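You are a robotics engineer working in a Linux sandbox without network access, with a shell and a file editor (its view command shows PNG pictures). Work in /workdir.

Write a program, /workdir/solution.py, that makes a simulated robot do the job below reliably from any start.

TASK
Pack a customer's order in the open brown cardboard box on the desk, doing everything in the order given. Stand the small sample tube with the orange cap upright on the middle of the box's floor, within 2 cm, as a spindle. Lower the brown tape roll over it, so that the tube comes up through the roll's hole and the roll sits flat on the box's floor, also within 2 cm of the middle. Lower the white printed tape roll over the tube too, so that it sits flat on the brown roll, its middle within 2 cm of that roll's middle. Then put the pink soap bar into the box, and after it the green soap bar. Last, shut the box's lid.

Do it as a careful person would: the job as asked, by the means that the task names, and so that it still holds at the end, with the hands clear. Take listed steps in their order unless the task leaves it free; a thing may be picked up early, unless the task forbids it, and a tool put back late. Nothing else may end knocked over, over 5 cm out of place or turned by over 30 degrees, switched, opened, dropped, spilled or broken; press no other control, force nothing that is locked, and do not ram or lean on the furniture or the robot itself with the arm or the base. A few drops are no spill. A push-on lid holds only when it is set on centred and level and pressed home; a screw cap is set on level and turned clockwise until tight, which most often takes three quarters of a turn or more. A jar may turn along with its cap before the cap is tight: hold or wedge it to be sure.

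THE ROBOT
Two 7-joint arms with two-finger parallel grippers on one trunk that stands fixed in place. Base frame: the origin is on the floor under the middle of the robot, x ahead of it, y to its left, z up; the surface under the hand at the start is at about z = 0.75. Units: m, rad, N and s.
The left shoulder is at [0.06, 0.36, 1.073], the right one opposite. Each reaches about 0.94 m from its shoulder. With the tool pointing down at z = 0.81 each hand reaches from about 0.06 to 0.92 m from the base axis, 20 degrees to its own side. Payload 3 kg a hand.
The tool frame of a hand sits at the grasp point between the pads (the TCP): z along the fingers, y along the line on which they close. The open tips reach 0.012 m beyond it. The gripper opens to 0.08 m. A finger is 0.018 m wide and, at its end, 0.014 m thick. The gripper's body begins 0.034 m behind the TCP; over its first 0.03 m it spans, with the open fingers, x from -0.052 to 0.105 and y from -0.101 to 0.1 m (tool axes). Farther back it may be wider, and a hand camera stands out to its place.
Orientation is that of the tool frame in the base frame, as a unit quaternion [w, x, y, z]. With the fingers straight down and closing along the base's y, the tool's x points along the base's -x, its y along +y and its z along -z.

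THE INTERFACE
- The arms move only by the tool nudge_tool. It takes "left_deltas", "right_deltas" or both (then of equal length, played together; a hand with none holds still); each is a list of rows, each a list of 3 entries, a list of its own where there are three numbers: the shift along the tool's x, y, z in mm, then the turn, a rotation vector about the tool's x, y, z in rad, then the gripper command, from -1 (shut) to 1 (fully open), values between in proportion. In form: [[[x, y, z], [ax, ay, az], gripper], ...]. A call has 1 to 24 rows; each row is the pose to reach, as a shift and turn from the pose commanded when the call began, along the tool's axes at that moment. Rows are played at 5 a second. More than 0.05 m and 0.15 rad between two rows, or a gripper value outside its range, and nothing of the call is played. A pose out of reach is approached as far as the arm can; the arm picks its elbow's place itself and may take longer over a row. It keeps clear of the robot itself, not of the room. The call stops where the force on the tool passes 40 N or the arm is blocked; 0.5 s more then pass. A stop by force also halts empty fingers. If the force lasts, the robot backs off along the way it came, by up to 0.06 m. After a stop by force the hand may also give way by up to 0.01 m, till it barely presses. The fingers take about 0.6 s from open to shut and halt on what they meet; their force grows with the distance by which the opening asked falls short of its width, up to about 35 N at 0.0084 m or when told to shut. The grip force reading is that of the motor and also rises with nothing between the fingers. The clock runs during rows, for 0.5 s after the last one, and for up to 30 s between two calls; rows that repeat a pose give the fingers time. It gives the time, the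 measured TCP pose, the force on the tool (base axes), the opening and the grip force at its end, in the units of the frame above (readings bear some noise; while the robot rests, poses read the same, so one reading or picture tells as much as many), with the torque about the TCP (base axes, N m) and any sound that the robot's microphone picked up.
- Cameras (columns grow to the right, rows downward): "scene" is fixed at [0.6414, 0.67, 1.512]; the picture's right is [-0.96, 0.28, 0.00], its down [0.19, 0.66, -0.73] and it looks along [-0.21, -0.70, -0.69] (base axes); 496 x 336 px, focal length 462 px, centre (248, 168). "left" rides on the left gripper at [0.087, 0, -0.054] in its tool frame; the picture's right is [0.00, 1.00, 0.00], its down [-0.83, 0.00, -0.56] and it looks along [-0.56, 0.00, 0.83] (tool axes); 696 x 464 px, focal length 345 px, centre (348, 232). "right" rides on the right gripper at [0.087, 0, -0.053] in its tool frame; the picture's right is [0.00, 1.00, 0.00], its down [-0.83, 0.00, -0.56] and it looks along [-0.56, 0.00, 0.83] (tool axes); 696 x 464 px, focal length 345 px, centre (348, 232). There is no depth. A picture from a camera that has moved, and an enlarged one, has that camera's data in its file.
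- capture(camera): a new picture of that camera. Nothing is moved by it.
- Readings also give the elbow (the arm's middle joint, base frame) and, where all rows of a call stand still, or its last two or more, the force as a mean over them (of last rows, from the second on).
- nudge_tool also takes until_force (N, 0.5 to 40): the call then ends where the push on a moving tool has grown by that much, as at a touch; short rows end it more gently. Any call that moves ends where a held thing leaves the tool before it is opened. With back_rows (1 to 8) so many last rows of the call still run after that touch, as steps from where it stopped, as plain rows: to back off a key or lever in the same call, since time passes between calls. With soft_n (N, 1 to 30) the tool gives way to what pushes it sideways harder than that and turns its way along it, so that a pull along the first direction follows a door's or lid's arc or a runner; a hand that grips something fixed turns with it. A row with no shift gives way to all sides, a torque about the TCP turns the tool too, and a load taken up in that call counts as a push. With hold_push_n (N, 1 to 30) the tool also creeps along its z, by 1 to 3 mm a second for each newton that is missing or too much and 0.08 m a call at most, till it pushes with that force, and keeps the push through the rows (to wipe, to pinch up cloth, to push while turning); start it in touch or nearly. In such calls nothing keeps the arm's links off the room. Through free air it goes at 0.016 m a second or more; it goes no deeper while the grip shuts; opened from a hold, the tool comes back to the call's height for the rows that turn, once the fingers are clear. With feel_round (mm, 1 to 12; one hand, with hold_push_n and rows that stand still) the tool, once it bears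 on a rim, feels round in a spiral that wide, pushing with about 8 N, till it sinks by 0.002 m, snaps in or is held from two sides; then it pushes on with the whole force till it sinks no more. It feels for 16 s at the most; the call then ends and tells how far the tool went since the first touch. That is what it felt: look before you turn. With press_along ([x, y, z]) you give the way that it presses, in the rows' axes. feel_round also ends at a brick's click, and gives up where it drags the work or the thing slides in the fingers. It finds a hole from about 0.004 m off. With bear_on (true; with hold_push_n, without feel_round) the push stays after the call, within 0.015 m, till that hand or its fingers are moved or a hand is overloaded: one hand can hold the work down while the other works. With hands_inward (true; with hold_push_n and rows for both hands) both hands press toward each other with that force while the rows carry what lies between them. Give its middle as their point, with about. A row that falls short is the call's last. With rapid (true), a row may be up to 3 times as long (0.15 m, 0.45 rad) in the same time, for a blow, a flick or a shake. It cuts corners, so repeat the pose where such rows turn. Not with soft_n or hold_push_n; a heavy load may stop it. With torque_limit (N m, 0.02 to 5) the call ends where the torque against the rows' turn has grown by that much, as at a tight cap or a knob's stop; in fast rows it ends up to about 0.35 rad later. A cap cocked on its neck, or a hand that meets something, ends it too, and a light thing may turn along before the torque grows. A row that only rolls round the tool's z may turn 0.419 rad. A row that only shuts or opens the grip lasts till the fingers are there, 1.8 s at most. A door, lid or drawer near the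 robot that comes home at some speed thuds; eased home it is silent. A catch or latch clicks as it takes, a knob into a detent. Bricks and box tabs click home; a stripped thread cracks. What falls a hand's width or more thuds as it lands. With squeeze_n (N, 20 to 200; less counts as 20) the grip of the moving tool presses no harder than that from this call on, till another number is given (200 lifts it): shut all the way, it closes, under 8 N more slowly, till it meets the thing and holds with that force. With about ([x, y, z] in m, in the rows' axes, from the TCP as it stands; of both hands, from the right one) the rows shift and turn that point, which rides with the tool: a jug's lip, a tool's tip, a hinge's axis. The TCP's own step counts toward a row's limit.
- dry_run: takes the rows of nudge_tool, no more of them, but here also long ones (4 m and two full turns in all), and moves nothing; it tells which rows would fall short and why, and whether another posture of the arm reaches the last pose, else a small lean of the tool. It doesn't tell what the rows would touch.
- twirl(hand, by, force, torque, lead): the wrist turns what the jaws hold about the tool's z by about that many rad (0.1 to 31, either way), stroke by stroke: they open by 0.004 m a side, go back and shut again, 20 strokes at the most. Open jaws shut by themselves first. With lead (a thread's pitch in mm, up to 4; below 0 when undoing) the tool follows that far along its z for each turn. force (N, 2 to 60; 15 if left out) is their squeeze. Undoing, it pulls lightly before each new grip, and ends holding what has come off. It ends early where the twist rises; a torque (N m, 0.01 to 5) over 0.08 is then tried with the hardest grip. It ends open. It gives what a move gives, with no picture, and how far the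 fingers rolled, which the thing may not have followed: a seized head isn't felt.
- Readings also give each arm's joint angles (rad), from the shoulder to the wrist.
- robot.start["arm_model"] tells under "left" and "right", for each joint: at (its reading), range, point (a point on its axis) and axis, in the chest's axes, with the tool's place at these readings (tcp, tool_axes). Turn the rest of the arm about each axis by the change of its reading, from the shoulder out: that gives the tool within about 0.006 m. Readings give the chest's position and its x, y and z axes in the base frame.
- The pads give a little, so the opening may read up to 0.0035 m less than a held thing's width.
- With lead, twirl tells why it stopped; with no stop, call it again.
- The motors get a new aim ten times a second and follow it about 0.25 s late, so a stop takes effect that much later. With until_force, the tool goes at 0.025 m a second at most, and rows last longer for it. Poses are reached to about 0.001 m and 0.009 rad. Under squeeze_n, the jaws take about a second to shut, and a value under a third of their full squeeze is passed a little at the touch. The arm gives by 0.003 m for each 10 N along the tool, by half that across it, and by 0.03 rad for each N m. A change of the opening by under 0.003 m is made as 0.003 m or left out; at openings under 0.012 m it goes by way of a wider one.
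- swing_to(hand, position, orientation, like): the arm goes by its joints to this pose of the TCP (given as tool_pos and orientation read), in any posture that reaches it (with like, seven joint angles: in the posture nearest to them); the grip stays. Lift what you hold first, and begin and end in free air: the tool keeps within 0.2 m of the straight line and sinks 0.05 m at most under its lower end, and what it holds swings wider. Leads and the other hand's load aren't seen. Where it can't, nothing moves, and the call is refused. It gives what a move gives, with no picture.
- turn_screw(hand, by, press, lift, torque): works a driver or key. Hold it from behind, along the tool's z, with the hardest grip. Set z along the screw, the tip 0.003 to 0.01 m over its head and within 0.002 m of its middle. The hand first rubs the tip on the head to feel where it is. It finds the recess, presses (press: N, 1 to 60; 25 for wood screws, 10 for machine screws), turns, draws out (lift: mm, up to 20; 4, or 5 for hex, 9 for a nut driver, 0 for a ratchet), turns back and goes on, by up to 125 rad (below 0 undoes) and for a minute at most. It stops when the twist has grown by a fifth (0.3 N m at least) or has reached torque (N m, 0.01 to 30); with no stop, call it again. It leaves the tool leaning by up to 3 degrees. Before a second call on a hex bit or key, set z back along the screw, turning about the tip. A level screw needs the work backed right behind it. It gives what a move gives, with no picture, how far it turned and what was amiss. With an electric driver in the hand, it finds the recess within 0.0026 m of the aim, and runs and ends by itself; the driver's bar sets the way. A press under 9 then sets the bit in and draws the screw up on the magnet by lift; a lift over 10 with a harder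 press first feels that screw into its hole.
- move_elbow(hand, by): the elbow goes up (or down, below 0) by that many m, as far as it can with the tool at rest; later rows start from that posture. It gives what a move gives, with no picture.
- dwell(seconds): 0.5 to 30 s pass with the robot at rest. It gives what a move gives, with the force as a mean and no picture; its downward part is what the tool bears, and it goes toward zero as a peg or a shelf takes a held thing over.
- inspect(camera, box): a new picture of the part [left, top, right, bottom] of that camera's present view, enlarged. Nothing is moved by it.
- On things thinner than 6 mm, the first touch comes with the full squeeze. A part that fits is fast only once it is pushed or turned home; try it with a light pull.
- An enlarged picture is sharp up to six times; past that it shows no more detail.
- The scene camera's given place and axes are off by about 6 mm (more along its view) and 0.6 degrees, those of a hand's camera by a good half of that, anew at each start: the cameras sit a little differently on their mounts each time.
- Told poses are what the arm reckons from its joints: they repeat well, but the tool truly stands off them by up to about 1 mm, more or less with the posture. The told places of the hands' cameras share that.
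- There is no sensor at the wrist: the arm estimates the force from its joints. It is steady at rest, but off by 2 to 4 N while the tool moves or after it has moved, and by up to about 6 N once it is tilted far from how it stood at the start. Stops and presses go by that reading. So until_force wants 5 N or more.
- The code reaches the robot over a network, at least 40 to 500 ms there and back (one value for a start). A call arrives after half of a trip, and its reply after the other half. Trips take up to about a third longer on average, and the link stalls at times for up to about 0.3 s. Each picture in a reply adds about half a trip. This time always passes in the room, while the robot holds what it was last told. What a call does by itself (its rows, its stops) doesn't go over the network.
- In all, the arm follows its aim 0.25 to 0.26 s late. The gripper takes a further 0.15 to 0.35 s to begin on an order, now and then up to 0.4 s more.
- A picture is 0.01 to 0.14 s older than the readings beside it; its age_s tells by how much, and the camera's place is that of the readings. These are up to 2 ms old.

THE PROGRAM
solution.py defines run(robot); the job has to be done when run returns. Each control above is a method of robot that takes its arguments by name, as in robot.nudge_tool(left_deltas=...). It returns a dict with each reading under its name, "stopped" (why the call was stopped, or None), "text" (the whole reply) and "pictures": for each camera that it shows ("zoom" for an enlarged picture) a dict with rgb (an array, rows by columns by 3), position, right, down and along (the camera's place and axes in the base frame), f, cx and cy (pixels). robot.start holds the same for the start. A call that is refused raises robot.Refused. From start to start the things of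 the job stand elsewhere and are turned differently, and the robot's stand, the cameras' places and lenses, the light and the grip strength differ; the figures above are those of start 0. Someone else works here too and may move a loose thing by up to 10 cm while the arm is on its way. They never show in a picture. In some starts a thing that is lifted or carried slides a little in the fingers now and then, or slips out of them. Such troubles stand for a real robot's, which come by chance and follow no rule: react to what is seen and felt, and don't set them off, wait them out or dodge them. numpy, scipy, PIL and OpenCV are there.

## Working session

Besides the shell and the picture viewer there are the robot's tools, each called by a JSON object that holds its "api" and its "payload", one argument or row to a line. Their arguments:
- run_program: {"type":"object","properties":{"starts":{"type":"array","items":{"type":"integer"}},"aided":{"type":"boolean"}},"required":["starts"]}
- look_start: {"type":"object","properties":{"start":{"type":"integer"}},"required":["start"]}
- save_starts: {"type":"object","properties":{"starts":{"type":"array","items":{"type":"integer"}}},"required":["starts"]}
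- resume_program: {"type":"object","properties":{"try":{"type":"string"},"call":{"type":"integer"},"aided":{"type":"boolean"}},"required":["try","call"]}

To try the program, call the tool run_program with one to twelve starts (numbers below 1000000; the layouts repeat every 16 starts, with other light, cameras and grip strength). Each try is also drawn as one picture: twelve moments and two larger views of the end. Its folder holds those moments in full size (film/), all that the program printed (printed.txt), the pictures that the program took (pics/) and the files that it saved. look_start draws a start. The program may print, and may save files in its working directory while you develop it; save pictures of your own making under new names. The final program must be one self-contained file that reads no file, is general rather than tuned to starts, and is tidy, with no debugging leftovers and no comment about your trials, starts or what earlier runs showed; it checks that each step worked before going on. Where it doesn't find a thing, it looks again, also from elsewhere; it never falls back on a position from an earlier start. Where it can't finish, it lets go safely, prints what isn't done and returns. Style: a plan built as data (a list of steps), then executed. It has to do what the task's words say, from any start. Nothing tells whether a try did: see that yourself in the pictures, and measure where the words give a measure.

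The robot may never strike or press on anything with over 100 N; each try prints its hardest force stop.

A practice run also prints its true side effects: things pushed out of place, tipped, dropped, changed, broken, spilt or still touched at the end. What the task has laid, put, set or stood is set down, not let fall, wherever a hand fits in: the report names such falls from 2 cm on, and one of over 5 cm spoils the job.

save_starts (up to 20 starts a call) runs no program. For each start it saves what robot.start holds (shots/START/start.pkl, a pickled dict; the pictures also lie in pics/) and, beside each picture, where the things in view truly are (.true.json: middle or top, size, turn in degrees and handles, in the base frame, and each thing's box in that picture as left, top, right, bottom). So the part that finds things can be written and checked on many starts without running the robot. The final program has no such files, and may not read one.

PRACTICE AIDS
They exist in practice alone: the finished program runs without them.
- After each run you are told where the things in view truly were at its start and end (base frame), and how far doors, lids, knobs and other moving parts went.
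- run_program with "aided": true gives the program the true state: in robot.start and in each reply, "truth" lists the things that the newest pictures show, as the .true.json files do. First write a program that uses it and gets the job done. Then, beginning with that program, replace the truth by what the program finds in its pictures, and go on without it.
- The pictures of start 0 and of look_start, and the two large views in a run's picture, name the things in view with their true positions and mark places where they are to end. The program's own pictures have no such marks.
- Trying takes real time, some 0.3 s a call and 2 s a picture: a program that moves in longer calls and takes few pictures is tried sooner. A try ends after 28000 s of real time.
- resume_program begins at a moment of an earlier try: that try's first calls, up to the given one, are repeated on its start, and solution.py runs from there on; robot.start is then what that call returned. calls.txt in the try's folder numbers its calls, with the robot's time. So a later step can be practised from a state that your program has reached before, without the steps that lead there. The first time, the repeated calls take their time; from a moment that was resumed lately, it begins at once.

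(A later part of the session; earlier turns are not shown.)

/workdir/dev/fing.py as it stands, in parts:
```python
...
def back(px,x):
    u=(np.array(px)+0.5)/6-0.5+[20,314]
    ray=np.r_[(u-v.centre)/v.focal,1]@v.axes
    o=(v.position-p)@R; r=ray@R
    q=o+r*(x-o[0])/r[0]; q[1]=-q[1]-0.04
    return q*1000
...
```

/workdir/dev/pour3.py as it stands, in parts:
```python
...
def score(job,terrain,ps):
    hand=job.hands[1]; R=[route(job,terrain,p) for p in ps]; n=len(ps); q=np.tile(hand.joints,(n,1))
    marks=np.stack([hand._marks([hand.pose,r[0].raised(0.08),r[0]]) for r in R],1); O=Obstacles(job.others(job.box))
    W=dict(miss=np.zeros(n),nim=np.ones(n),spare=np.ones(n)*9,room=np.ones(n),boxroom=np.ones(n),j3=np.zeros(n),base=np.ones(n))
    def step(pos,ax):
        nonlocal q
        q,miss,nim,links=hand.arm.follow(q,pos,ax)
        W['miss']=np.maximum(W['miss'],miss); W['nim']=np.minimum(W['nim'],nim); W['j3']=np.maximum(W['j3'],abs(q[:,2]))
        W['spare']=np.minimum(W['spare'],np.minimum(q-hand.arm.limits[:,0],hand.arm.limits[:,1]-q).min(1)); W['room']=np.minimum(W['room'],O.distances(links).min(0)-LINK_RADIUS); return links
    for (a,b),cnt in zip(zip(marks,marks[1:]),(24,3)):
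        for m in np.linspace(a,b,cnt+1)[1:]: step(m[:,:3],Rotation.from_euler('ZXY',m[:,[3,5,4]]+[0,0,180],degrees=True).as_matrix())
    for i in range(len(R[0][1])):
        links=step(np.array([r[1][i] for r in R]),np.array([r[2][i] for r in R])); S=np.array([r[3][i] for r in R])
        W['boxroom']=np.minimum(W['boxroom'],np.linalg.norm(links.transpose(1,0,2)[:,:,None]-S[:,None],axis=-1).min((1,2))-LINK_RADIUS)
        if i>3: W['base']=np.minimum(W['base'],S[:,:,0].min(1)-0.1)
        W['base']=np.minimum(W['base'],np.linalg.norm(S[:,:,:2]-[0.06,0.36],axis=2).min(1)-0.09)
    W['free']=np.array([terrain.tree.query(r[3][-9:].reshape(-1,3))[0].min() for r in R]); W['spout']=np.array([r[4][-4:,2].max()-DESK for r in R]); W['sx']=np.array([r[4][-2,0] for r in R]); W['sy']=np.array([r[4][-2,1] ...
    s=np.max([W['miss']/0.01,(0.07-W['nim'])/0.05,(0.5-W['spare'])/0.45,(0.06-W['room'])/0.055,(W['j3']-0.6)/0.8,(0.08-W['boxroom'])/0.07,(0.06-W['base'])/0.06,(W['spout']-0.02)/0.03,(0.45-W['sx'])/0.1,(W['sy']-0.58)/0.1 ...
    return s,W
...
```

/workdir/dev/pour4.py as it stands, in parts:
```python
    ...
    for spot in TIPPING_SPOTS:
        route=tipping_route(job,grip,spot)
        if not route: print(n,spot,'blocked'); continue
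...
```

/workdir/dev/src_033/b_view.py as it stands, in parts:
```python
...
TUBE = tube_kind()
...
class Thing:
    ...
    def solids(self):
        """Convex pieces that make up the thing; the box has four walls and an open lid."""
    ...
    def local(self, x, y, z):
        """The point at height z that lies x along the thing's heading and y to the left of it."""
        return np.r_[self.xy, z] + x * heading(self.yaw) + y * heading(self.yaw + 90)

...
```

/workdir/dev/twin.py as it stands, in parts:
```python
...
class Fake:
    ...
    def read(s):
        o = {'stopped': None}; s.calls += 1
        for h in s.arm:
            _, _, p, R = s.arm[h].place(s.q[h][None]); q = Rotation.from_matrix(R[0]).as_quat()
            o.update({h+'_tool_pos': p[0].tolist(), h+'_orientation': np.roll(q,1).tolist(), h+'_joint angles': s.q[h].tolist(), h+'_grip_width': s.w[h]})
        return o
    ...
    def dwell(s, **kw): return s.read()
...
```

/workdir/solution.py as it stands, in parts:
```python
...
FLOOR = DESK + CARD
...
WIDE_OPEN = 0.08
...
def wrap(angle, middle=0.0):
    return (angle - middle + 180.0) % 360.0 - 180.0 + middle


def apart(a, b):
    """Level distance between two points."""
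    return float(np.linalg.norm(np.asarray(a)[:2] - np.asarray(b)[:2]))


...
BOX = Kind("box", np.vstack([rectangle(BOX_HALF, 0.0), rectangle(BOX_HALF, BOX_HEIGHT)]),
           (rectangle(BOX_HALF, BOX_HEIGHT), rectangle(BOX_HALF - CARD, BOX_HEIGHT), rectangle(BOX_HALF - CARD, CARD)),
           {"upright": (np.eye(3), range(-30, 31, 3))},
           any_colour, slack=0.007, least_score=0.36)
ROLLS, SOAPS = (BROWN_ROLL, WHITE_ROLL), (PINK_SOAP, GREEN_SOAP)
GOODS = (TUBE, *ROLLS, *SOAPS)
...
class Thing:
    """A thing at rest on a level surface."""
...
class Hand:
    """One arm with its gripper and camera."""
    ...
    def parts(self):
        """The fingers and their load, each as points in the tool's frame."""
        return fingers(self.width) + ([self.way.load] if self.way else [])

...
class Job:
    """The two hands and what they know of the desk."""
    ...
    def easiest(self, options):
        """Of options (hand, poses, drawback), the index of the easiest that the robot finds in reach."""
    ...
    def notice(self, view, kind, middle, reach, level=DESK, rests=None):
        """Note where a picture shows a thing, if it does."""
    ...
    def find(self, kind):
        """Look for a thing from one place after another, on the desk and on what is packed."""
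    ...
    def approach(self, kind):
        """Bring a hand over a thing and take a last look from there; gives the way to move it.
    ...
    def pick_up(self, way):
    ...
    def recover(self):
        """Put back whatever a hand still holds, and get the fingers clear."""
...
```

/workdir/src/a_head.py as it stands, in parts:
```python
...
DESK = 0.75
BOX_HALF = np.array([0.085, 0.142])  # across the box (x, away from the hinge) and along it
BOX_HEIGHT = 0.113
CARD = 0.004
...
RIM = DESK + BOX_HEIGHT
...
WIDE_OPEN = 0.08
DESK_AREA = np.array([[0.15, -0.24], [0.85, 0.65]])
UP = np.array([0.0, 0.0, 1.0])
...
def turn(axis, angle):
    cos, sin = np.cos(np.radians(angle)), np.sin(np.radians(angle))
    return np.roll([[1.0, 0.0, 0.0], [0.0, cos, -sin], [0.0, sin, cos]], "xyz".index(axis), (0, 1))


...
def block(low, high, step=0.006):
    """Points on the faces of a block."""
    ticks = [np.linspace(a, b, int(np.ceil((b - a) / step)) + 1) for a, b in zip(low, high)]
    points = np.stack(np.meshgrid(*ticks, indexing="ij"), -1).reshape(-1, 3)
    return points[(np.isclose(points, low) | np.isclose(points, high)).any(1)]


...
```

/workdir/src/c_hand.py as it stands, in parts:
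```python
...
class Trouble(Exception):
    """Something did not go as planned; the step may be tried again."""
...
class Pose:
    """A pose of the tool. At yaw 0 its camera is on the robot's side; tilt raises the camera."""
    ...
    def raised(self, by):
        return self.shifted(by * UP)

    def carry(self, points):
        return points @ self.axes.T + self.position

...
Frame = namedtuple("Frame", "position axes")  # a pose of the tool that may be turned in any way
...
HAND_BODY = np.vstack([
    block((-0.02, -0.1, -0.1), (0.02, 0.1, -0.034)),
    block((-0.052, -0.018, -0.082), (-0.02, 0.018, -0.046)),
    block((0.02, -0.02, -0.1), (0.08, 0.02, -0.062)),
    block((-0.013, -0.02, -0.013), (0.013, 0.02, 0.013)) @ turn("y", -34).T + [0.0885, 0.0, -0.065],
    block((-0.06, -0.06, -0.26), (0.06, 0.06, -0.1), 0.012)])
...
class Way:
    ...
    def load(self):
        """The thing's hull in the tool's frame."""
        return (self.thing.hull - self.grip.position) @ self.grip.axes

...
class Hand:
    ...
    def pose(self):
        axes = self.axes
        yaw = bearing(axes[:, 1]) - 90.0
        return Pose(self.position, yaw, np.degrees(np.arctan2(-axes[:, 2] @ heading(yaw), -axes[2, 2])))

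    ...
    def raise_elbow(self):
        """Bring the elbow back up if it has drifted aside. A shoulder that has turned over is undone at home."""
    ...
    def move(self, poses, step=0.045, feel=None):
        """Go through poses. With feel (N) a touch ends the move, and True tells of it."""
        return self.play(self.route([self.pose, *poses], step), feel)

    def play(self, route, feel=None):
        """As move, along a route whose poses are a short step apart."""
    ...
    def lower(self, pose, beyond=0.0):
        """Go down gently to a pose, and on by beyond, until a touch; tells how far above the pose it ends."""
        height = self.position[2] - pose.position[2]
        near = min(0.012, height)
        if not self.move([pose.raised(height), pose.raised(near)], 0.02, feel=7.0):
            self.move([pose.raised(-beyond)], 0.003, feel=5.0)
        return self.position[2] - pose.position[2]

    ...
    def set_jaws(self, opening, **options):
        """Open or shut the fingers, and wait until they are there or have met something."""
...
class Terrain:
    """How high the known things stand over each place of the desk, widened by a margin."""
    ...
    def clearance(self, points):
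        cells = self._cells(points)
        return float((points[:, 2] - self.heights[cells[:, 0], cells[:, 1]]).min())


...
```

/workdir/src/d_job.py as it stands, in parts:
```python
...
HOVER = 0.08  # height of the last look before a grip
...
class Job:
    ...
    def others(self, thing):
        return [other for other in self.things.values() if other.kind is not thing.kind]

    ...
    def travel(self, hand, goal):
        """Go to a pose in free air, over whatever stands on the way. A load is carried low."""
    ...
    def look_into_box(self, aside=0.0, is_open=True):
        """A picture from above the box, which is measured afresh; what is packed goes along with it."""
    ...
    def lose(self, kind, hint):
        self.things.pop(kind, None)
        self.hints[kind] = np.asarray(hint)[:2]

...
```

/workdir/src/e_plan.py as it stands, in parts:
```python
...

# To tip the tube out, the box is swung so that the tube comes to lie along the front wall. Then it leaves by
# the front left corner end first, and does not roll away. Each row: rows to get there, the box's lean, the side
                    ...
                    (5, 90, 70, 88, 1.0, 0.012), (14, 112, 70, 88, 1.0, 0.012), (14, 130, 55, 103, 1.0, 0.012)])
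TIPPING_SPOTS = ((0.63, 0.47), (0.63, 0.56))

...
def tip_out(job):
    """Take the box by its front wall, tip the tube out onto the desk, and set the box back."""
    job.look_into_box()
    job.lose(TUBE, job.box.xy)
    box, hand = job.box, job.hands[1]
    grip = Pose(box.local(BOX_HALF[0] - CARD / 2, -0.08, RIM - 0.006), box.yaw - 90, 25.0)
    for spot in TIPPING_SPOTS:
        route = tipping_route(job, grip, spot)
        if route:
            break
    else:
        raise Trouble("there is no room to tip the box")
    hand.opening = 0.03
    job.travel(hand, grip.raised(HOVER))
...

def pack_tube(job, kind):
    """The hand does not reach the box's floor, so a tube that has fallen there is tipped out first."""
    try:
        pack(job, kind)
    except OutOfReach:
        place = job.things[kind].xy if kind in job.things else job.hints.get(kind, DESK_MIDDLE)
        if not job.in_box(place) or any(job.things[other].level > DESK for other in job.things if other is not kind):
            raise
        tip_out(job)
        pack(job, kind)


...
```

```bash
cd /workdir && sed -i "s/Rotation.from_euler('ZXY',m\[:,\[3,5,4\]\]+\[0,0,180\],degrees=True)/Rotation.from_euler('ZY',m[:,3:]+[0,180],degrees=True)/" dev/pour3.py && time python3 dev/pour3.py 1 3 4 5 15
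```

```text
0 0.94 {'gy': -0.11, 't0': 14.64, 'd1': 12.06, 'x1': 0.41, 'y1': -0.06, 'd2': 64.65, 'psi2': 136.46, 'psi': 188.92, 'x2': 0.3, 'y2': 0.05, 'x3': 0.65, 'y3': 0.19, 'x4': 0.45, 'y4': 0.6} {'miss': 0.007, 'nim': 0.038, 'spare': 0.271, 'room': 0.091, 'boxroom': 0.06, 'j3': 0.57, 'base': 0.031, 'free': 0.053, 'spout': 0.012, 'sx': 0.494, 'sy': 0.612}
1 0.90 {'gy': -0.05, 't0': 23.33, 'd1': 20.33, 'x1': 0.38, 'y1': -0.02, 'd2': 80.43, 'psi2': 135.89, 'psi': 169.01, 'x2': 0.42, 'y2': 0.11, 'x3': 0.59, 'y3': 0.29, 'x4': 0.54, 'y4': 0.6} {'miss': 0.005, 'nim': 0.066, 'spare': 0.5, 'room': 0.092, 'boxroom': 0.032, 'j3': 0.452, 'base': 0.059, 'free': 0.044, 'spout': 0.02, 'sx': 0.582, 'sy': 0.593}
2 1.07 {'gy': -0.09, 't0': 8.4, 'd1': 30.77, 'x1': 0.36, 'y1': -0.0, 'd2': 64.81, 'psi2': 109.72, 'psi': 193.68, 'x2': 0.45, 'y2': 0.14, 'x3': 0.47, 'y3': 0.08, 'x4': 0.45, 'y4': 0.58} {'miss': 0.008, 'nim': 0.029, 'spare': 0.138, 'room': 0.079, 'boxroom': 0.043, 'j3': 0.47, 'base': 0.041, 'free': 0.036, 'spout': 0.029, 'sx': 0.493, 'sy': 0.594}
3 1.04 {'gy': -0.04, 't0': 28.64, 'd1': 19.42, 'x1': 0.34, 'y1': 0.09, 'd2': 80.09, 'psi2': 148.03, 'psi': 167.58, 'x2': 0.38, 'y2': 0.0, 'x3': 0.64, 'y3': 0.06, 'x4': 0.45, 'y4': 0.62} {'miss': 0.006, 'nim': 0.05, 'spare': 0.42, 'room': 0.096, 'boxroom': 0.023, 'j3': 0.591, 'base': 0.025, 'free': 0.071, 'spout': 0.014, 'sx': 0.495, 'sy': 0.616}
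4 0.98 {'gy': -0.03, 't0': 35.0, 'd1': 49.51, 'x1': 0.34, 'y1': -0.06, 'd2': 87.58, 'psi2': 158.68, 'psi': 163.76, 'x2': 0.53, 'y2': 0.2, 'x3': 0.65, 'y3': 0.2, 'x4': 0.53, 'y4': 0.59} {'miss': 0.006, 'nim': 0.07, 'spare': 0.532, 'room': 0.111, 'boxroom': 0.027, 'j3': 0.457, 'base': 0.027, 'free': 0.039, 'spout': 0.012, 'sx': 0.572, 'sy': 0.584}
5 0.88 {'gy': -0.07, 't0': 31.0, 'd1': 29.12, 'x1': 0.37, 'y1': 0.03, 'd2': 96.31, 'psi2': 151.09, 'psi': 171.81, 'x2': 0.5, 'y2': 0.3, 'x3': 0.6, 'y3': 0.26, 'x4': 0.45, 'y4': 0.59} {'miss': 0.004, 'nim': 0.053, 'spare': 0.521, 'room': 0.12, 'boxroom': 0.033, 'j3': 0.518, 'base': 0.033, 'free': 0.044, 'spout': 0.012, 'sx': 0.495, 'sy': 0.589}
6 0.80 {'gy': -0.06, 't0': 24.62, 'd1': 31.7, 'x1': 0.37, 'y1': 0.0, 'd2': 99.67, 'psi2': 136.83, 'psi': 171.95, 'x2': 0.45, 'y2': 0.18, 'x3': 0.63, 'y3': 0.17, 'x4': 0.5, 'y4': 0.6} {'miss': 0.005, 'nim': 0.057, 'spare': 0.505, 'room': 0.093, 'boxroom': 0.04, 'j3': 0.519, 'base': 0.043, 'free': 0.049, 'spout': 0.012, 'sx': 0.544, 'sy': 0.601}
7 0.72 {'gy': -0.06, 't0': 25.78, 'd1': 33.48, 'x1': 0.37, 'y1': 0.03, 'd2': 92.19, 'psi2': 142.3, 'psi': 172.47, 'x2': 0.45, 'y2': 0.14, 'x3': 0.65, 'y3': 0.18, 'x4': 0.48, 'y4': 0.61} {'miss': 0.005, 'nim': 0.058, 'spare': 0.509, 'room': 0.1, 'boxroom': 0.04, 'j3': 0.52, 'base': 0.045, 'free': 0.058, 'spout': 0.012, 'sx': 0.526, 'sy': 0.612}
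8 0.73 {'gy': -0.09, 't0': 25.26, 'd1': 50.0, 'x1': 0.39, 'y1': -0.01, 'd2': 78.24, 'psi2': 154.8, 'psi': 178.72, 'x2': 0.47, 'y2': 0.11, 'x3': 0.67, 'y3': 0.16, 'x4': 0.45, 'y4': 0.6} {'miss': 0.005, 'nim': 0.05, 'spare': 0.445, 'room': 0.113, 'boxroom': 0.06, 'j3': 0.483, 'base': 0.038, 'free': 0.055, 'spout': 0.012, 'sx': 0.495, 'sy': 0.605}
9 0.63 {'gy': -0.06, 't0': 35.0, 'd1': 50.0, 'x1': 0.38, 'y1': 0.02, 'd2': 80.77, 'psi2': 148.87, 'psi': 177.26, 'x2': 0.48, 'y2': 0.09, 'x3': 0.61, 'y3': 0.14, 'x4': 0.48, 'y4': 0.62} {'miss': 0.004, 'nim': 0.057, 'spare': 0.494, 'room': 0.128, 'boxroom': 0.046, 'j3': 0.46, 'base': 0.057, 'free': 0.065, 'spout': 0.012, 'sx': 0.529, 'sy': 0.621}
10 0.67 {'gy': -0.08, 't0': 25.03, 'd1': 37.13, 'x1': 0.35, 'y1': -0.03, 'd2': 94.49, 'psi2': 155.56, 'psi': 172.92, 'x2': 0.4, 'y2': 0.17, 'x3': 0.75, 'y3': 0.22, 'x4': 0.45, 'y4': 0.62} {'miss': 0.005, 'nim': 0.056, 'spare': 0.51, 'room': 0.109, 'boxroom': 0.049, 'j3': 0.597, 'base': 0.029, 'free': 0.065, 'spout': 0.012, 'sx': 0.496, 'sy': 0.614}
11 0.58 {'gy': -0.07, 't0': 19.27, 'd1': 50.0, 'x1': 0.39, 'y1': 0.06, 'd2': 87.22, 'psi2': 150.1, 'psi': 173.22, 'x2': 0.57, 'y2': 0.19, 'x3': 0.75, 'y3': 0.34, 'x4': 0.5, 'y4': 0.62} {'miss': 0.005, 'nim': 0.065, 'spare': 0.49, 'room': 0.09, 'boxroom': 0.05, 'j3': 0.452, 'base': 0.067, 'free': 0.066, 'spout': 0.018, 'sx': 0.546, 'sy': 0.619}
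12 0.63 {'gy': -0.08, 't0': 22.53, 'd1': 46.02, 'x1': 0.42, 'y1': 0.0, 'd2': 72.18, 'psi2': 125.24, 'psi': 178.63, 'x2': 0.5, 'y2': 0.15, 'x3': 0.75, 'y3': 0.21, 'x4': 0.45, 'y4': 0.61} {'miss': 0.005, 'nim': 0.055, 'spare': 0.472, 'room': 0.103, 'boxroom': 0.045, 'j3': 0.457, 'base': 0.043, 'free': 0.063, 'spout': 0.012, 'sx': 0.5, 'sy': 0.615}
13 0.59 {'gy': -0.08, 't0': 26.46, 'd1': 50.0, 'x1': 0.45, 'y1': 0.0, 'd2': 84.29, 'psi2': 139.6, 'psi': 176.14, 'x2': 0.42, 'y2': 0.13, 'x3': 0.73, 'y3': 0.24, 'x4': 0.48, 'y4': 0.62} {'miss': 0.004, 'nim': 0.06, 'spare': 0.513, 'room': 0.114, 'boxroom': 0.048, 'j3': 0.461, 'base': 0.065, 'free': 0.065, 'spout': 0.012, 'sx': 0.525, 'sy': 0.618}
real	1m16.565s
user	1m7.579s
sys	0m9.166s
```

```bash
cd /workdir && python3 - <<'EOF'
p='src/e_plan.py'; s=open(p).read()
a=s.index("# To tip the tube out"); b=s.index("def pack_tube")
s=s[:a]+'''# To tip the tube out, the box is swung so that the tube comes to lie along the front wall. It then leaves by the
# front left corner end first, and does not roll away. Each stage: the steps that lead to it, the box's lean, the
# side that it leans to (0 is the front, 90 the left), its turn, its place, and its height over the desk.
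TIPPING_SPOT = (0.52, 0.6)
TIPPING = ((10, 12, -90, 45, 0.4, 0.02, 0.065), (14, 45, -10, 85, 0.52, 0.16, 0.065),
           (14, 78, -5, 150, 0.74, 0.28, 0.065), (22, 78, 70, 103, *TIPPING_SPOT, 0.065),
           (5, 90, 70, 103, *TIPPING_SPOT, 0.012), (14, 112, 70, 103, *TIPPING_SPOT, 0.012),
           (14, 130, 55, 118, *TIPPING_SPOT, 0.012))


def tipping_route(job, grip):
    """The tool's way while it holds the box and tips it."""
    box, terrain = job.box, Terrain(job.others(job.box), 0.015, 0.0)
    shell = block(np.r_[-BOX_HALF, 0.0], np.r_[BOX_HALF, BOX_HEIGHT], 0.02) @ box.axes.T + box.position
    points = np.vstack([shell, *box.solids(), grip.carry(HAND_BODY)]) - box.position
    stages = [(0, 0, -90, 0, *box.xy, 0.065), *TIPPING]
    route = [grip.raised(by) for by in (0.015, 0.03, 0.05, 0.065)]
    for start, end in zip(stages, stages[1:]):
        for _, lean, side, yaw, x, y, height in np.linspace(start, end, end[0] + 1)[1:]:
            axes = turn("z", yaw + box.yaw + side) @ turn("y", lean) @ turn("z", -box.yaw - side)
            origin = np.array([x, y, DESK + height - (points @ axes[2]).min()])
            if terrain.clearance(points @ axes.T + origin) < 0.005:
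                raise Trouble("there is no room to tip the box")
            route.append(Frame(axes @ (grip.position - box.position) + origin, axes @ grip.axes))
    return route


def tip_out(job):
    """Take the box by its front wall, tip the tube out onto the desk, and set the box back."""
    job.look_into_box()
    box, hand = job.box, job.hands[1]
    job.lose(TUBE, box.xy)
    grip = Pose(box.local(BOX_HALF[0] - CARD / 2, -0.075, RIM - 0.006), box.yaw - 90, 22.0)
    route = tipping_route(job, grip)
    hand.opening = 0.03
    job.travel(hand, grip.raised(HOVER))
    hand.raise_elbow()
    try:
        if hand.lower(grip) > 0.004:
            raise Trouble("the fingers did not get round the box's wall")
        hand.set_jaws(0.0, squeeze_n=200.0)
        if hand.width < CARD / 2:
            raise Trouble("the fingers missed the box's wall")
        job.lose(TUBE, TIPPING_SPOT)
        try:
            hand.play(route + route[-1:] * 5)
        finally:
            reached = np.argmin([np.linalg.norm(frame.axes - hand.axes) for frame in route])
            hand.play(route[reached::-1])
            hand.lower(grip)
    finally:
        hand.set_jaws(0.03)
        hand.move([hand.pose.raised(HOVER)])
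    job.look_into_box()


'''+s[b:]
open(p,'w').write(s)
s=open('src/a_head.py').read().replace("[0.85, 0.65]])","[0.85, 0.8]])"); open('src/a_head.py','w').write(s)
s=open('dev/pour4.py').read().replace("-0.08, RIM - 0.006), box.yaw - 90, 25.0)","-0.075, RIM - 0.006), box.yaw - 90, 22.0)").replace("TIPPING_SPOTS","[0]").replace("tipping_route(job,grip,spot)","tipping_route(job,grip)"); open('dev/pour4.py','w').write(s)
EOF
./build.sh; python3 dev/pour4.py 0 1 2 3 4 5 6 7 8 9 10 11 12 13 14 15; grep -n "CORNER\|600, 800" src/c_hand.py
```

```text
1472 solution.py
0 0 [ 0.29 -0.1 ] 97 [-0.024, -0.112, -0.107, 0.064, 0.552, 0.044, 0.125, 0.073, 0.103] [11 27 41 63 73 57 96 63  0]
1 0 [ 0.29 -0.1 ] 97 [-0.024, -0.112, -0.102, 0.053, 0.55, 0.041, 0.124, 0.073, 0.103] [11 27 41 63 74 55 96 63  0]
2 0 [ 0.29 -0.1 ] 97 [-0.024, -0.112, -0.102, 0.054, 0.55, 0.041, 0.124, 0.073, 0.103] [11 27 41 63 74 55 96 63  0]
3 0 [ 0.31 -0.03] 97 [-0.022, -0.112, -0.1, 0.059, 0.584, 0.037, 0.124, 0.07, 0.132] [19 27 41 63 73 56 96 63  4]
4 0 [ 0.35 -0.14] 97 [-0.026, -0.112, -0.108, 0.061, 0.535, 0.047, 0.125, 0.075, 0.156] [13 27 41 63 74 57 96 63  5]
5 0 [ 0.34 -0.14] 97 [-0.026, -0.112, -0.106, 0.059, 0.535, 0.046, 0.125, 0.075, 0.146] [13 27 41 63 74 56 96 63  5]
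6 0 [ 0.29 -0.1 ] 97 [-0.024, -0.112, -0.102, 0.053, 0.551, 0.041, 0.124, 0.073, 0.103] [11 27 41 63 74 55 96 63  0]
7 0 [ 0.32 -0.05] 97 [-0.022, -0.112, -0.101, 0.07, 0.62, 0.035, 0.124, 0.069, 0.132] [19 27 41 63 71 58 96 63  0]
8 0 [ 0.29 -0.1 ] 97 [-0.024, -0.112, -0.108, 0.064, 0.552, 0.045, 0.125, 0.073, 0.103] [11 27 41 63 73 57 96 63  0]
9 0 [ 0.31 -0.1 ] 97 [-0.024, -0.112, -0.101, 0.073, 0.636, 0.033, 0.124, 0.069, 0.124] [13 27 41 63 71 58 96 63  0]
10 0 [ 0.29 -0.1 ] 97 [-0.024, -0.112, -0.107, 0.063, 0.551, 0.044, 0.125, 0.073, 0.103] [11 27 41 63 73 57 96 63  0]
11 0 [ 0.29 -0.1 ] 97 [-0.024, -0.112, -0.107, 0.064, 0.552, 0.044, 0.125, 0.073, 0.103] [11 27 41 63 73 57 96 63  0]
12 0 [ 0.29 -0.1 ] 97 [-0.024, -0.112, -0.106, 0.061, 0.551, 0.044, 0.125, 0.073, 0.103] [11 27 41 63 73 56 96 63  0]
13 0 [ 0.29 -0.1 ] 97 [-0.024, -0.112, -0.106, 0.063, 0.551, 0.044, 0.125, 0.073, 0.103] [11 27 41 63 73 57 96 63  0]
14 0 [ 0.29 -0.1 ] 97 [-0.024, -0.112, -0.106, 0.063, 0.551, 0.044, 0.125, 0.073, 0.103] [11 27 41 63 73 57 96 63  0]
15 0 [ 0.29 -0.1 ] 97 [-0.024, -0.112, -0.108, 0.064, 0.552, 0.045, 0.125, 0.073, 0.103] [11 27 41 63 73 57 96 63  0]
309:    CELL, CORNER = 0.002, np.array([-0.1, -0.8])
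312:        heights = np.full((600, 800), ground, np.float32)
321:        return np.clip(np.rint((points[..., :2] - self.CORNER) / self.CELL), 0, [599, 799]).astype(int)
```

```bash
cd /workdir && cat > dev/pour5.py <<'EOF'

# ================================================================ development: lay the tube in the box, tip it out
_N = {"tube": "emulsion sample tube", "brown tape roll": "brown tape roll", "white tape roll": "printed tape roll", "box": "toner box"}
import pickle as _pk
def run(robot):
    job = Job(robot); rng = np.random.default_rng(int(robot.start["pictures"]["scene"]["rgb"].sum()))
    T = [t for t in robot.start["truth"] if "centre" in t]
    soaps = [t for t in T if "soap" in t["name"]]
    for k in (BOX, *GOODS):
        t = next((t for t in T if t["name"] == _N.get(k.name)), None) if k not in SOAPS else (soaps.pop() if soaps else None)
        if t: job.things[k] = Thing(k, next(iter(k.rests)), np.array(t["centre"][:2]), t["yaw"] - (90 if k is BOX else 0), DESK, 0.9)
    job.spots = {k: job.things[k].xy for k in GOODS if k in job.things}
    def state(cam="scene"):
        T = {t["name"]: t for t in robot.capture(camera=cam)["truth"] if "centre" in t}
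        t = T.get(_N["tube"]); return t
    look = Hand.look; count = [0]
    def look2(self):
        v = look(self); count[0] += 1
        _pk.dump({"pic": v.told, "offset": self.camera_offset, "hidden": [self.pose.carry(p) for p in self.parts()], "truth": None, "pose": (self.name, self.position, self.pose.yaw, self.pose.tilt, self.width)}, open(f"v{count[0]:03d}.pkl", "wb")); return v
    Hand.look = look2
    for trial in range(_TRIALS):
        try:
            way = job.approach(TUBE); hand = way.hand; job.pick_up(way); box = job.box
            tilt = way.grip.tilt if way.thing.rest == "lying" else 75.0
            want = rng.uniform(0, 180); place = box.local(rng.uniform(-0.01, 0.03), rng.uniform(-0.08, 0.08), RIM + (0.07 if abs(tilt) < 30 else 0.09))
            opts = [(hand, [Pose(place, yaw, tilt)], abs(wrap(2 * (yaw - want))) / 30) for yaw in np.arange(0, 360, 15.0)]
            opts = [o for o in opts if Terrain([box], 0.018, DESK).clearance(o[1][0].carry(HAND_BODY)) > 0.0] or opts
            goal = opts[job.easiest(opts)][1][0]; job.travel(hand, goal)
            hand.way = None; hand.set_jaws(WIDE_OPEN); robot.dwell(seconds=2); job.lose(TUBE, box.xy)
            view = job.look_into_box(); seen = job.notice(view, TUBE, job.box.xy, 0.16, FLOOR)
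            ts = [t for t in (state(h.name) for h in job.hands if not h.is_parked) if t]; t = ts[0] if ts else None
            print(f"#{trial} v{count[0]} in box:", t and (np.round((np.array(t["centre"][:2]) - box.xy) @ box.axes[:2, :2], 3), t["centre"][2], t["tilt"], np.round(t["size"], 3) if "size" in t else ""), "seen", seen and (seen.rest, round(wrap(seen.yaw - box.yaw)), round(seen.score, 2)), "drop yaw", goal.yaw)
            before = job.box; tip_out(job); t = state()
            print("   out:", t and (t["centre"], t["tilt"]), "box moved", round(apart(before.xy, job.box.xy), 4), round(job.box.yaw - before.yaw, 1))
            if not t or t["centre"][2] < 0.74: break
            f = job.find(TUBE); print("   found", f.rest, np.round(f.middle, 3), round(f.yaw), round(f.score, 2))
        except Trouble as trouble:
            print("   trouble", trouble); job.recover()
EOF
(cat src/*.py; echo "_TRIALS=3"; cat dev/pour5.py) > solution.py
```

```text
(no output)
```

{"api": "run_program", "payload": {
  "starts": [2,9,4],
  "aided": true
}}

```text
start 2: the program ran to its end; ended at 332 s after 145 calls; force stops 0; side effects: test tube tipped; test tube was dropped, not set down; picture: runs/038_start2/film.png
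truly, at the start (base frame, m): emulsion sample tube middle [0.457, 0.075, 0.788], turned 124.0 degrees; toner box top [0.288, -0.098, 0.754], turned 92.0 degrees; brown tape roll middle [0.629, -0.08, 0.774], turned 2.0 degrees; printed tape roll middle [0.496, 0.195, 0.774], turned 176.0 degrees; unstamped soap bar middle [0.729, 0.145, 0.762], turned 2.0 degrees; toner box middle [0.288, -0.098, 0.806], turned 92.0 degrees; unstamped soap bar middle [0.745, -0.089, 0.762], turned 112.0 degrees; toner box lid middle [0.157, -0.102, 0.94], turned to 120.0 degrees (shut 0.0, open 130.0)
truly, at the end (base frame, m): emulsion sample tube middle [0.366, 0.625, 0.768], turned -91.0 degrees; toner box top [0.288, -0.097, 0.754], turned 92.0 degrees; brown tape roll middle [0.629, -0.08, 0.774], turned 2.0 degrees; printed tape roll middle [0.496, 0.195, 0.774], turned 176.0 degrees; unstamped soap bar middle [0.729, 0.145, 0.762], turned 2.0 degrees; toner box middle [0.288, -0.097, 0.806], turned 92.0 degrees; unstamped soap bar middle [0.745, -0.089, 0.762], turned 112.0 degrees; toner box lid middle [0.158, -0.102, 0.94], turned to 119.8 degrees (shut 0.0, open 130.0); wrapping paper offcut middle [0.6, -0.012, 0.75], its own corners [[0.741, -0.111, 0.75], [0.757, 0.058, 0.75], [0.459, 0.087, 0.75], [0.443, -0.082, 0.75]], 100% lying open; certificate holder middle [0.318, 0.26, 0.752], turned 82.0 degrees
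truly, parts that move: toner box lid turns from 0 (shut) to 130 (open) degrees: 120 at the start, 119.7 to 120.1 on the way, 119.8 at the end; top desk pedestal drawer slides from 0 (shut) to 425 (open) mm: 0 at the start, 0 to 0 on the way, 0 at the end
#0 v2 in box: (array([0.024, 0.   ]), 0.768, 89, array([0.029, 0.029, 0.075])) seen ('lying', -31, 0.75) drop yaw 330.0
   out: ([0.366, 0.625, 0.768], 89) box moved 0.0005 0.0
   trouble the tube is not to be seen
   trouble the tube is not to be seen
   trouble the tube is not to be seen

start 9: the program ran to its end; ended at 67 s after 37 calls; force stops 0; side effects: test tube tipped; test tube was dropped, not set down; emulsion sample tube was let fall 8 cm into its place; picture: runs/038_start9/film.png
truly, at the start (base frame, m): emulsion sample tube middle [0.454, -0.057, 0.788], turned 136.0 degrees; brown tape roll middle [0.572, -0.04, 0.774], turned 7.0 degrees; printed tape roll middle [0.548, 0.325, 0.774], turned -7.0 degrees; unstamped soap bar middle [0.546, 0.145, 0.762], turned 160.0 degrees; toner box middle [0.311, -0.102, 0.806], turned 87.0 degrees; unstamped soap bar middle [0.729, -0.089, 0.762], turned 126.0 degrees; toner box lid middle [0.18, -0.095, 0.94], turned to 120.0 degrees (shut 0.0, open 130.0)
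truly, at the end (base frame, m): emulsion sample tube middle [0.426, -0.029, 0.764], turned -148.0 degrees; toner box top [0.276, -0.093, 0.754], turned 88.0 degrees; brown tape roll middle [0.572, -0.04, 0.774], turned 7.0 degrees; printed tape roll middle [0.548, 0.325, 0.774], turned -7.0 degrees; unstamped soap bar middle [0.546, 0.145, 0.762], turned 160.0 degrees; toner box middle [0.276, -0.093, 0.806], turned 88.0 degrees; unstamped soap bar middle [0.729, -0.089, 0.762], turned 126.0 degrees; toner box lid middle [0.145, -0.089, 0.94], turned to 120.0 degrees (shut 0.0, open 130.0); wrapping paper offcut middle [0.6, -0.012, 0.75], its own corners [[0.741, -0.111, 0.75], [0.757, 0.058, 0.75], [0.459, 0.087, 0.75], [0.443, -0.082, 0.75]], 100% lying open; certificate holder middle [0.318, 0.26, 0.752], turned 82.0 degrees; top desk pedestal drawer middle [0.63, -0.005, 0.483], slid to 0.0 (shut 0.0, open 0.425)
truly, parts that move: toner box lid turns from 0 (shut) to 130 (open) degrees: 120 at the start, 120 to 120 on the way, 120 at the end; top desk pedestal drawer slides from 0 (shut) to 425 (open) mm: 0 at the start, 0 to 0 on the way, 0 at the end
   trouble the tube slipped out of the fingers
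   trouble the hand met something above the tube
   trouble the hand met something above the tube

start 4: the program ran to its end; ended at 45 s after 22 calls; force stops 0; side effects: test tube tipped; picture: runs/038_start4/film.png
truly, at the start (base frame, m): emulsion sample tube middle [0.559, 0.042, 0.788], turned 135.0 degrees; brown tape roll middle [0.535, -0.092, 0.774], turned 72.0 degrees; printed tape roll middle [0.533, 0.176, 0.774], turned -78.0 degrees; unstamped soap bar middle [0.731, 0.146, 0.762], turned 168.0 degrees; toner box middle [0.349, -0.142, 0.806], turned 93.0 degrees; unstamped soap bar middle [0.712, -0.11, 0.762], turned 73.0 degrees; toner box lid middle [0.218, -0.148, 0.94], turned to 120.0 degrees (shut 0.0, open 130.0)
truly, at the end (base frame, m): emulsion sample tube middle [0.358, -0.161, 0.768], turned 136.0 degrees; toner box top [0.349, -0.142, 0.754], turned 93.0 degrees; brown tape roll middle [0.535, -0.092, 0.774], turned 72.0 degrees; printed tape roll middle [0.533, 0.176, 0.774], turned -78.0 degrees; unstamped soap bar middle [0.731, 0.146, 0.762], turned 168.0 degrees; toner box middle [0.349, -0.142, 0.806], turned 93.0 degrees; unstamped soap bar middle [0.712, -0.11, 0.762], turned 73.0 degrees; toner box lid middle [0.218, -0.148, 0.94], turned to 120.0 degrees (shut 0.0, open 130.0); wrapping paper offcut middle [0.6, -0.012, 0.75], its own corners [[0.741, -0.111, 0.75], [0.757, 0.058, 0.75], [0.459, 0.087, 0.75], [0.443, -0.082, 0.75]], 100% lying open
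truly, parts that move: toner box lid turns from 0 (shut) to 130 (open) degrees: 120 at the start, 120 to 120 on the way, 120 at the end; top desk pedestal drawer slides from 0 (shut) to 425 (open) mm: 0 at the start, 0 to 0 on the way, 0 at the end
   trouble the tube slipped out of the fingers
   trouble no hand can get at the tube
   trouble no hand can get at the tube
```

View /workdir/runs/038_start9/film.png

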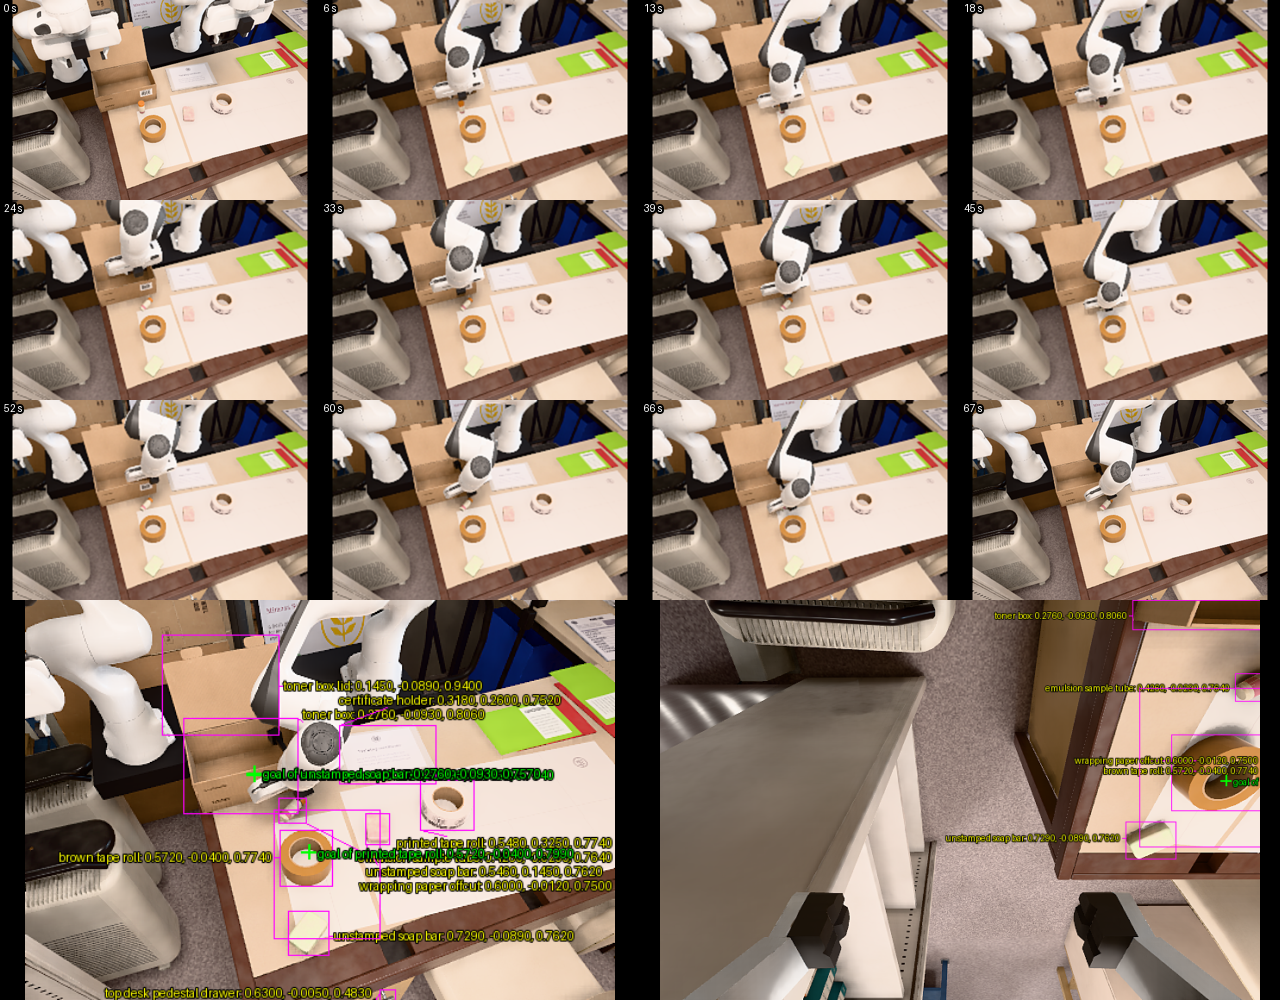

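```bash
cd /workdir && ls runs/038_start2 | head -50 | tr '\n' ' '; cat dev/pv.py | head -30; cat dev/inpic.py; cat dev/mont.py
```

```text
calls.txt film film.png pics printed.txt solution.py v001.pkl v002.pkl v003.pkl v004.pkl v005.pkl v006.pkl v007.pkl v008.pkl v009.pkl v010.pkl v011.pkl v012.pkl v013.pkl v014.pkl v015.pkl v016.pkl v017.pkl v018.pkl v019.pkl v020.pkl v021.pkl v022.pkl v023.pkl v024.pkl v025.pkl v026.pkl v027.pkl v028.pkl v029.pkl v030.pkl v031.pkl v032.pkl v033.pkl v034.pkl v035.pkl v036.pkl v037.pkl # pv.py run out cols scale n...
import sys,pickle,cv2,numpy as np,glob
d=glob.glob(f'/workdir/runs/{sys.argv[1]}')[0]; cols=int(sys.argv[2]); sc=float(sys.argv[3]); ims=[]
for n in sys.argv[4:]:
    p=pickle.load(open(f'{d}/v{int(n):03d}.pkl','rb')); im=np.ascontiguousarray(p['pic']['rgb'][...,::-1]); im=cv2.resize(im,None,fx=sc,fy=sc,interpolation=cv2.INTER_AREA if sc<1 else cv2.INTER_CUBIC)
    cv2.putText(im,'v'+n,(5,20),0,0.7,(0,0,255),2); ims.append(im)
while len(ims)%cols: ims.append(ims[0]*0)
cv2.imwrite('/tmp/z.png',np.vstack([np.hstack(ims[i:i+cols]) for i in range(0,len(ims),cols)]))
import sys; sys.path.insert(0,'/workdir/dev')
from ev import *
import json
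from PIL import Image
def pic(path):
    d=json.load(open(path+'.json')); d=d.get('camera',d) if isinstance(d.get('camera'),dict) else d
    d['rgb']=np.array(Image.open(path+'.png').convert('RGB')); return d
if __name__=='__main__':
  for run,true in (('033_start114',(0.328,-0.043)),('033_start121',(0.324,-0.057))):
    for f in sorted(glob.glob(f'/workdir/runs/{run}/pics/*_left.png'))[4:30]:
        v=View(pic(f[:-4])); 
        if not v.shows(np.r_[true,FLOOR+0.02][None])[0]: print(f[-12:],'not in view'); continue
        a=search(v,TUBE,true,0.12,DESK); b=search(v,TUBE,true,0.05,FLOOR,['lying'],by_colour=False)
        s=lambda t:'None' if t is None else f'{t.rest[:3]} s={t.score:.2f} off={np.round((t.middle-true)*1000)} yaw {t.yaw%360:.0f}'
        top=np.r_[b.xy,b.top][None]
        print(f[-12:],np.round(v.position,2).tolist(),s(a),'|',s(b),'cap',is_cap(v,top),'w %.2f l %.2f'%(v.sample(v.warmth,top)[0],v.sample(v.light,top)[0]))
import sys, cv2, numpy as np
out, cols, scale = sys.argv[1], int(sys.argv[2]), float(sys.argv[3])
ims = [cv2.imread(f) for f in sys.argv[4:]]
ims = [cv2.resize(i, None, fx=scale, fy=scale, interpolation=cv2.INTER_AREA if scale<1 else cv2.INTER_CUBIC) if scale!=1 else i for i in ims]
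H = max(i.shape[0] for i in ims); W = max(i.shape[1] for i in ims)
rows = (len(ims)+cols-1)//cols
M = np.zeros((rows*H, cols*W, 3), np.uint8)
for k, i in enumerate(ims): M[k//cols*H:k//cols*H+i.shape[0], k%cols*W:k%cols*W+i.shape[1]] = i
cv2.imwrite(out, M)
```

```bash
cd /workdir && ls runs/038_start9/film; cat runs/038_start9/calls.txt | tr '\n' ';' | cut -c1-1200; F=runs/038_start9/film; python3 dev/mont.py /tmp/y.png 3 0.8 $(ls $F/* | sed -n '1p;2p;5p;7p;8p;11p'); python3 dev/pv.py 038_start2 3 0.6 2 4 5 6 12 13; python3 - <<'EOF'
import pickle,glob,numpy as np
for f in sorted(glob.glob('/workdir/runs/038_start9/v*.pkl')):
    p=pickle.load(open(f,'rb'))['pose']; print(f[-8:],p[0],np.round(p[1],3),round(p[2]),round(p[3]),p[4])
EOF
```

```text
00_0s.png
01_6s.png
02_13s.png
03_18s.png
04_24s.png
05_33s.png
06_39s.png
07_45s.png
08_52s.png
09_60s.png
10_66s.png
11_67s.png
1 2.8 s nudge_tool;2 2.9 s dry_run;3 6.5 s nudge_tool;4 6.6 s capture;5 9.2 s dry_run;6 12.8 s nudge_tool;7 14.4 s nudge_tool;8 16.2 s nudge_tool;9 17.0 s nudge_tool;10 18.2 s nudge_tool;11 18.9 s dry_run;12 19.0 s dry_run;13 20.6 s nudge_tool;14 21.8 s nudge_tool;15 23.0 s nudge_tool;16 24.2 s nudge_tool;17 26.4 s dwell;18 26.6 s dry_run;19 28.4 s nudge_tool;20 28.5 s capture;21 32.6 s dry_run;22 36.5 s nudge_tool;23 36.6 s capture;24 38.8 s dry_run;25 43.1 s nudge_tool;26 44.8 s nudge_tool;27 45.8 s nudge_tool;28 46.0 s dry_run;29 47.6 s nudge_tool;30 47.7 s capture;31 51.6 s dry_run;32 55.4 s nudge_tool;33 55.5 s capture;34 59.5 s dry_run;35 64.1 s nudge_tool;36 65.6 s nudge_tool;37 66.6 s nudge_tool;
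v001.pkl left [ 0.454 -0.058  0.894] -3 15 0.061
v002.pkl left [ 0.459 -0.066  0.96 ] 0 27 0.0799
v003.pkl left [ 0.429 -0.03   0.888] -3 30 0.0
v004.pkl left [ 0.426 -0.003  0.96 ] 0 27 0.0799
v005.pkl left [ 0.431 -0.031  0.894] 12 30 0.0006
```

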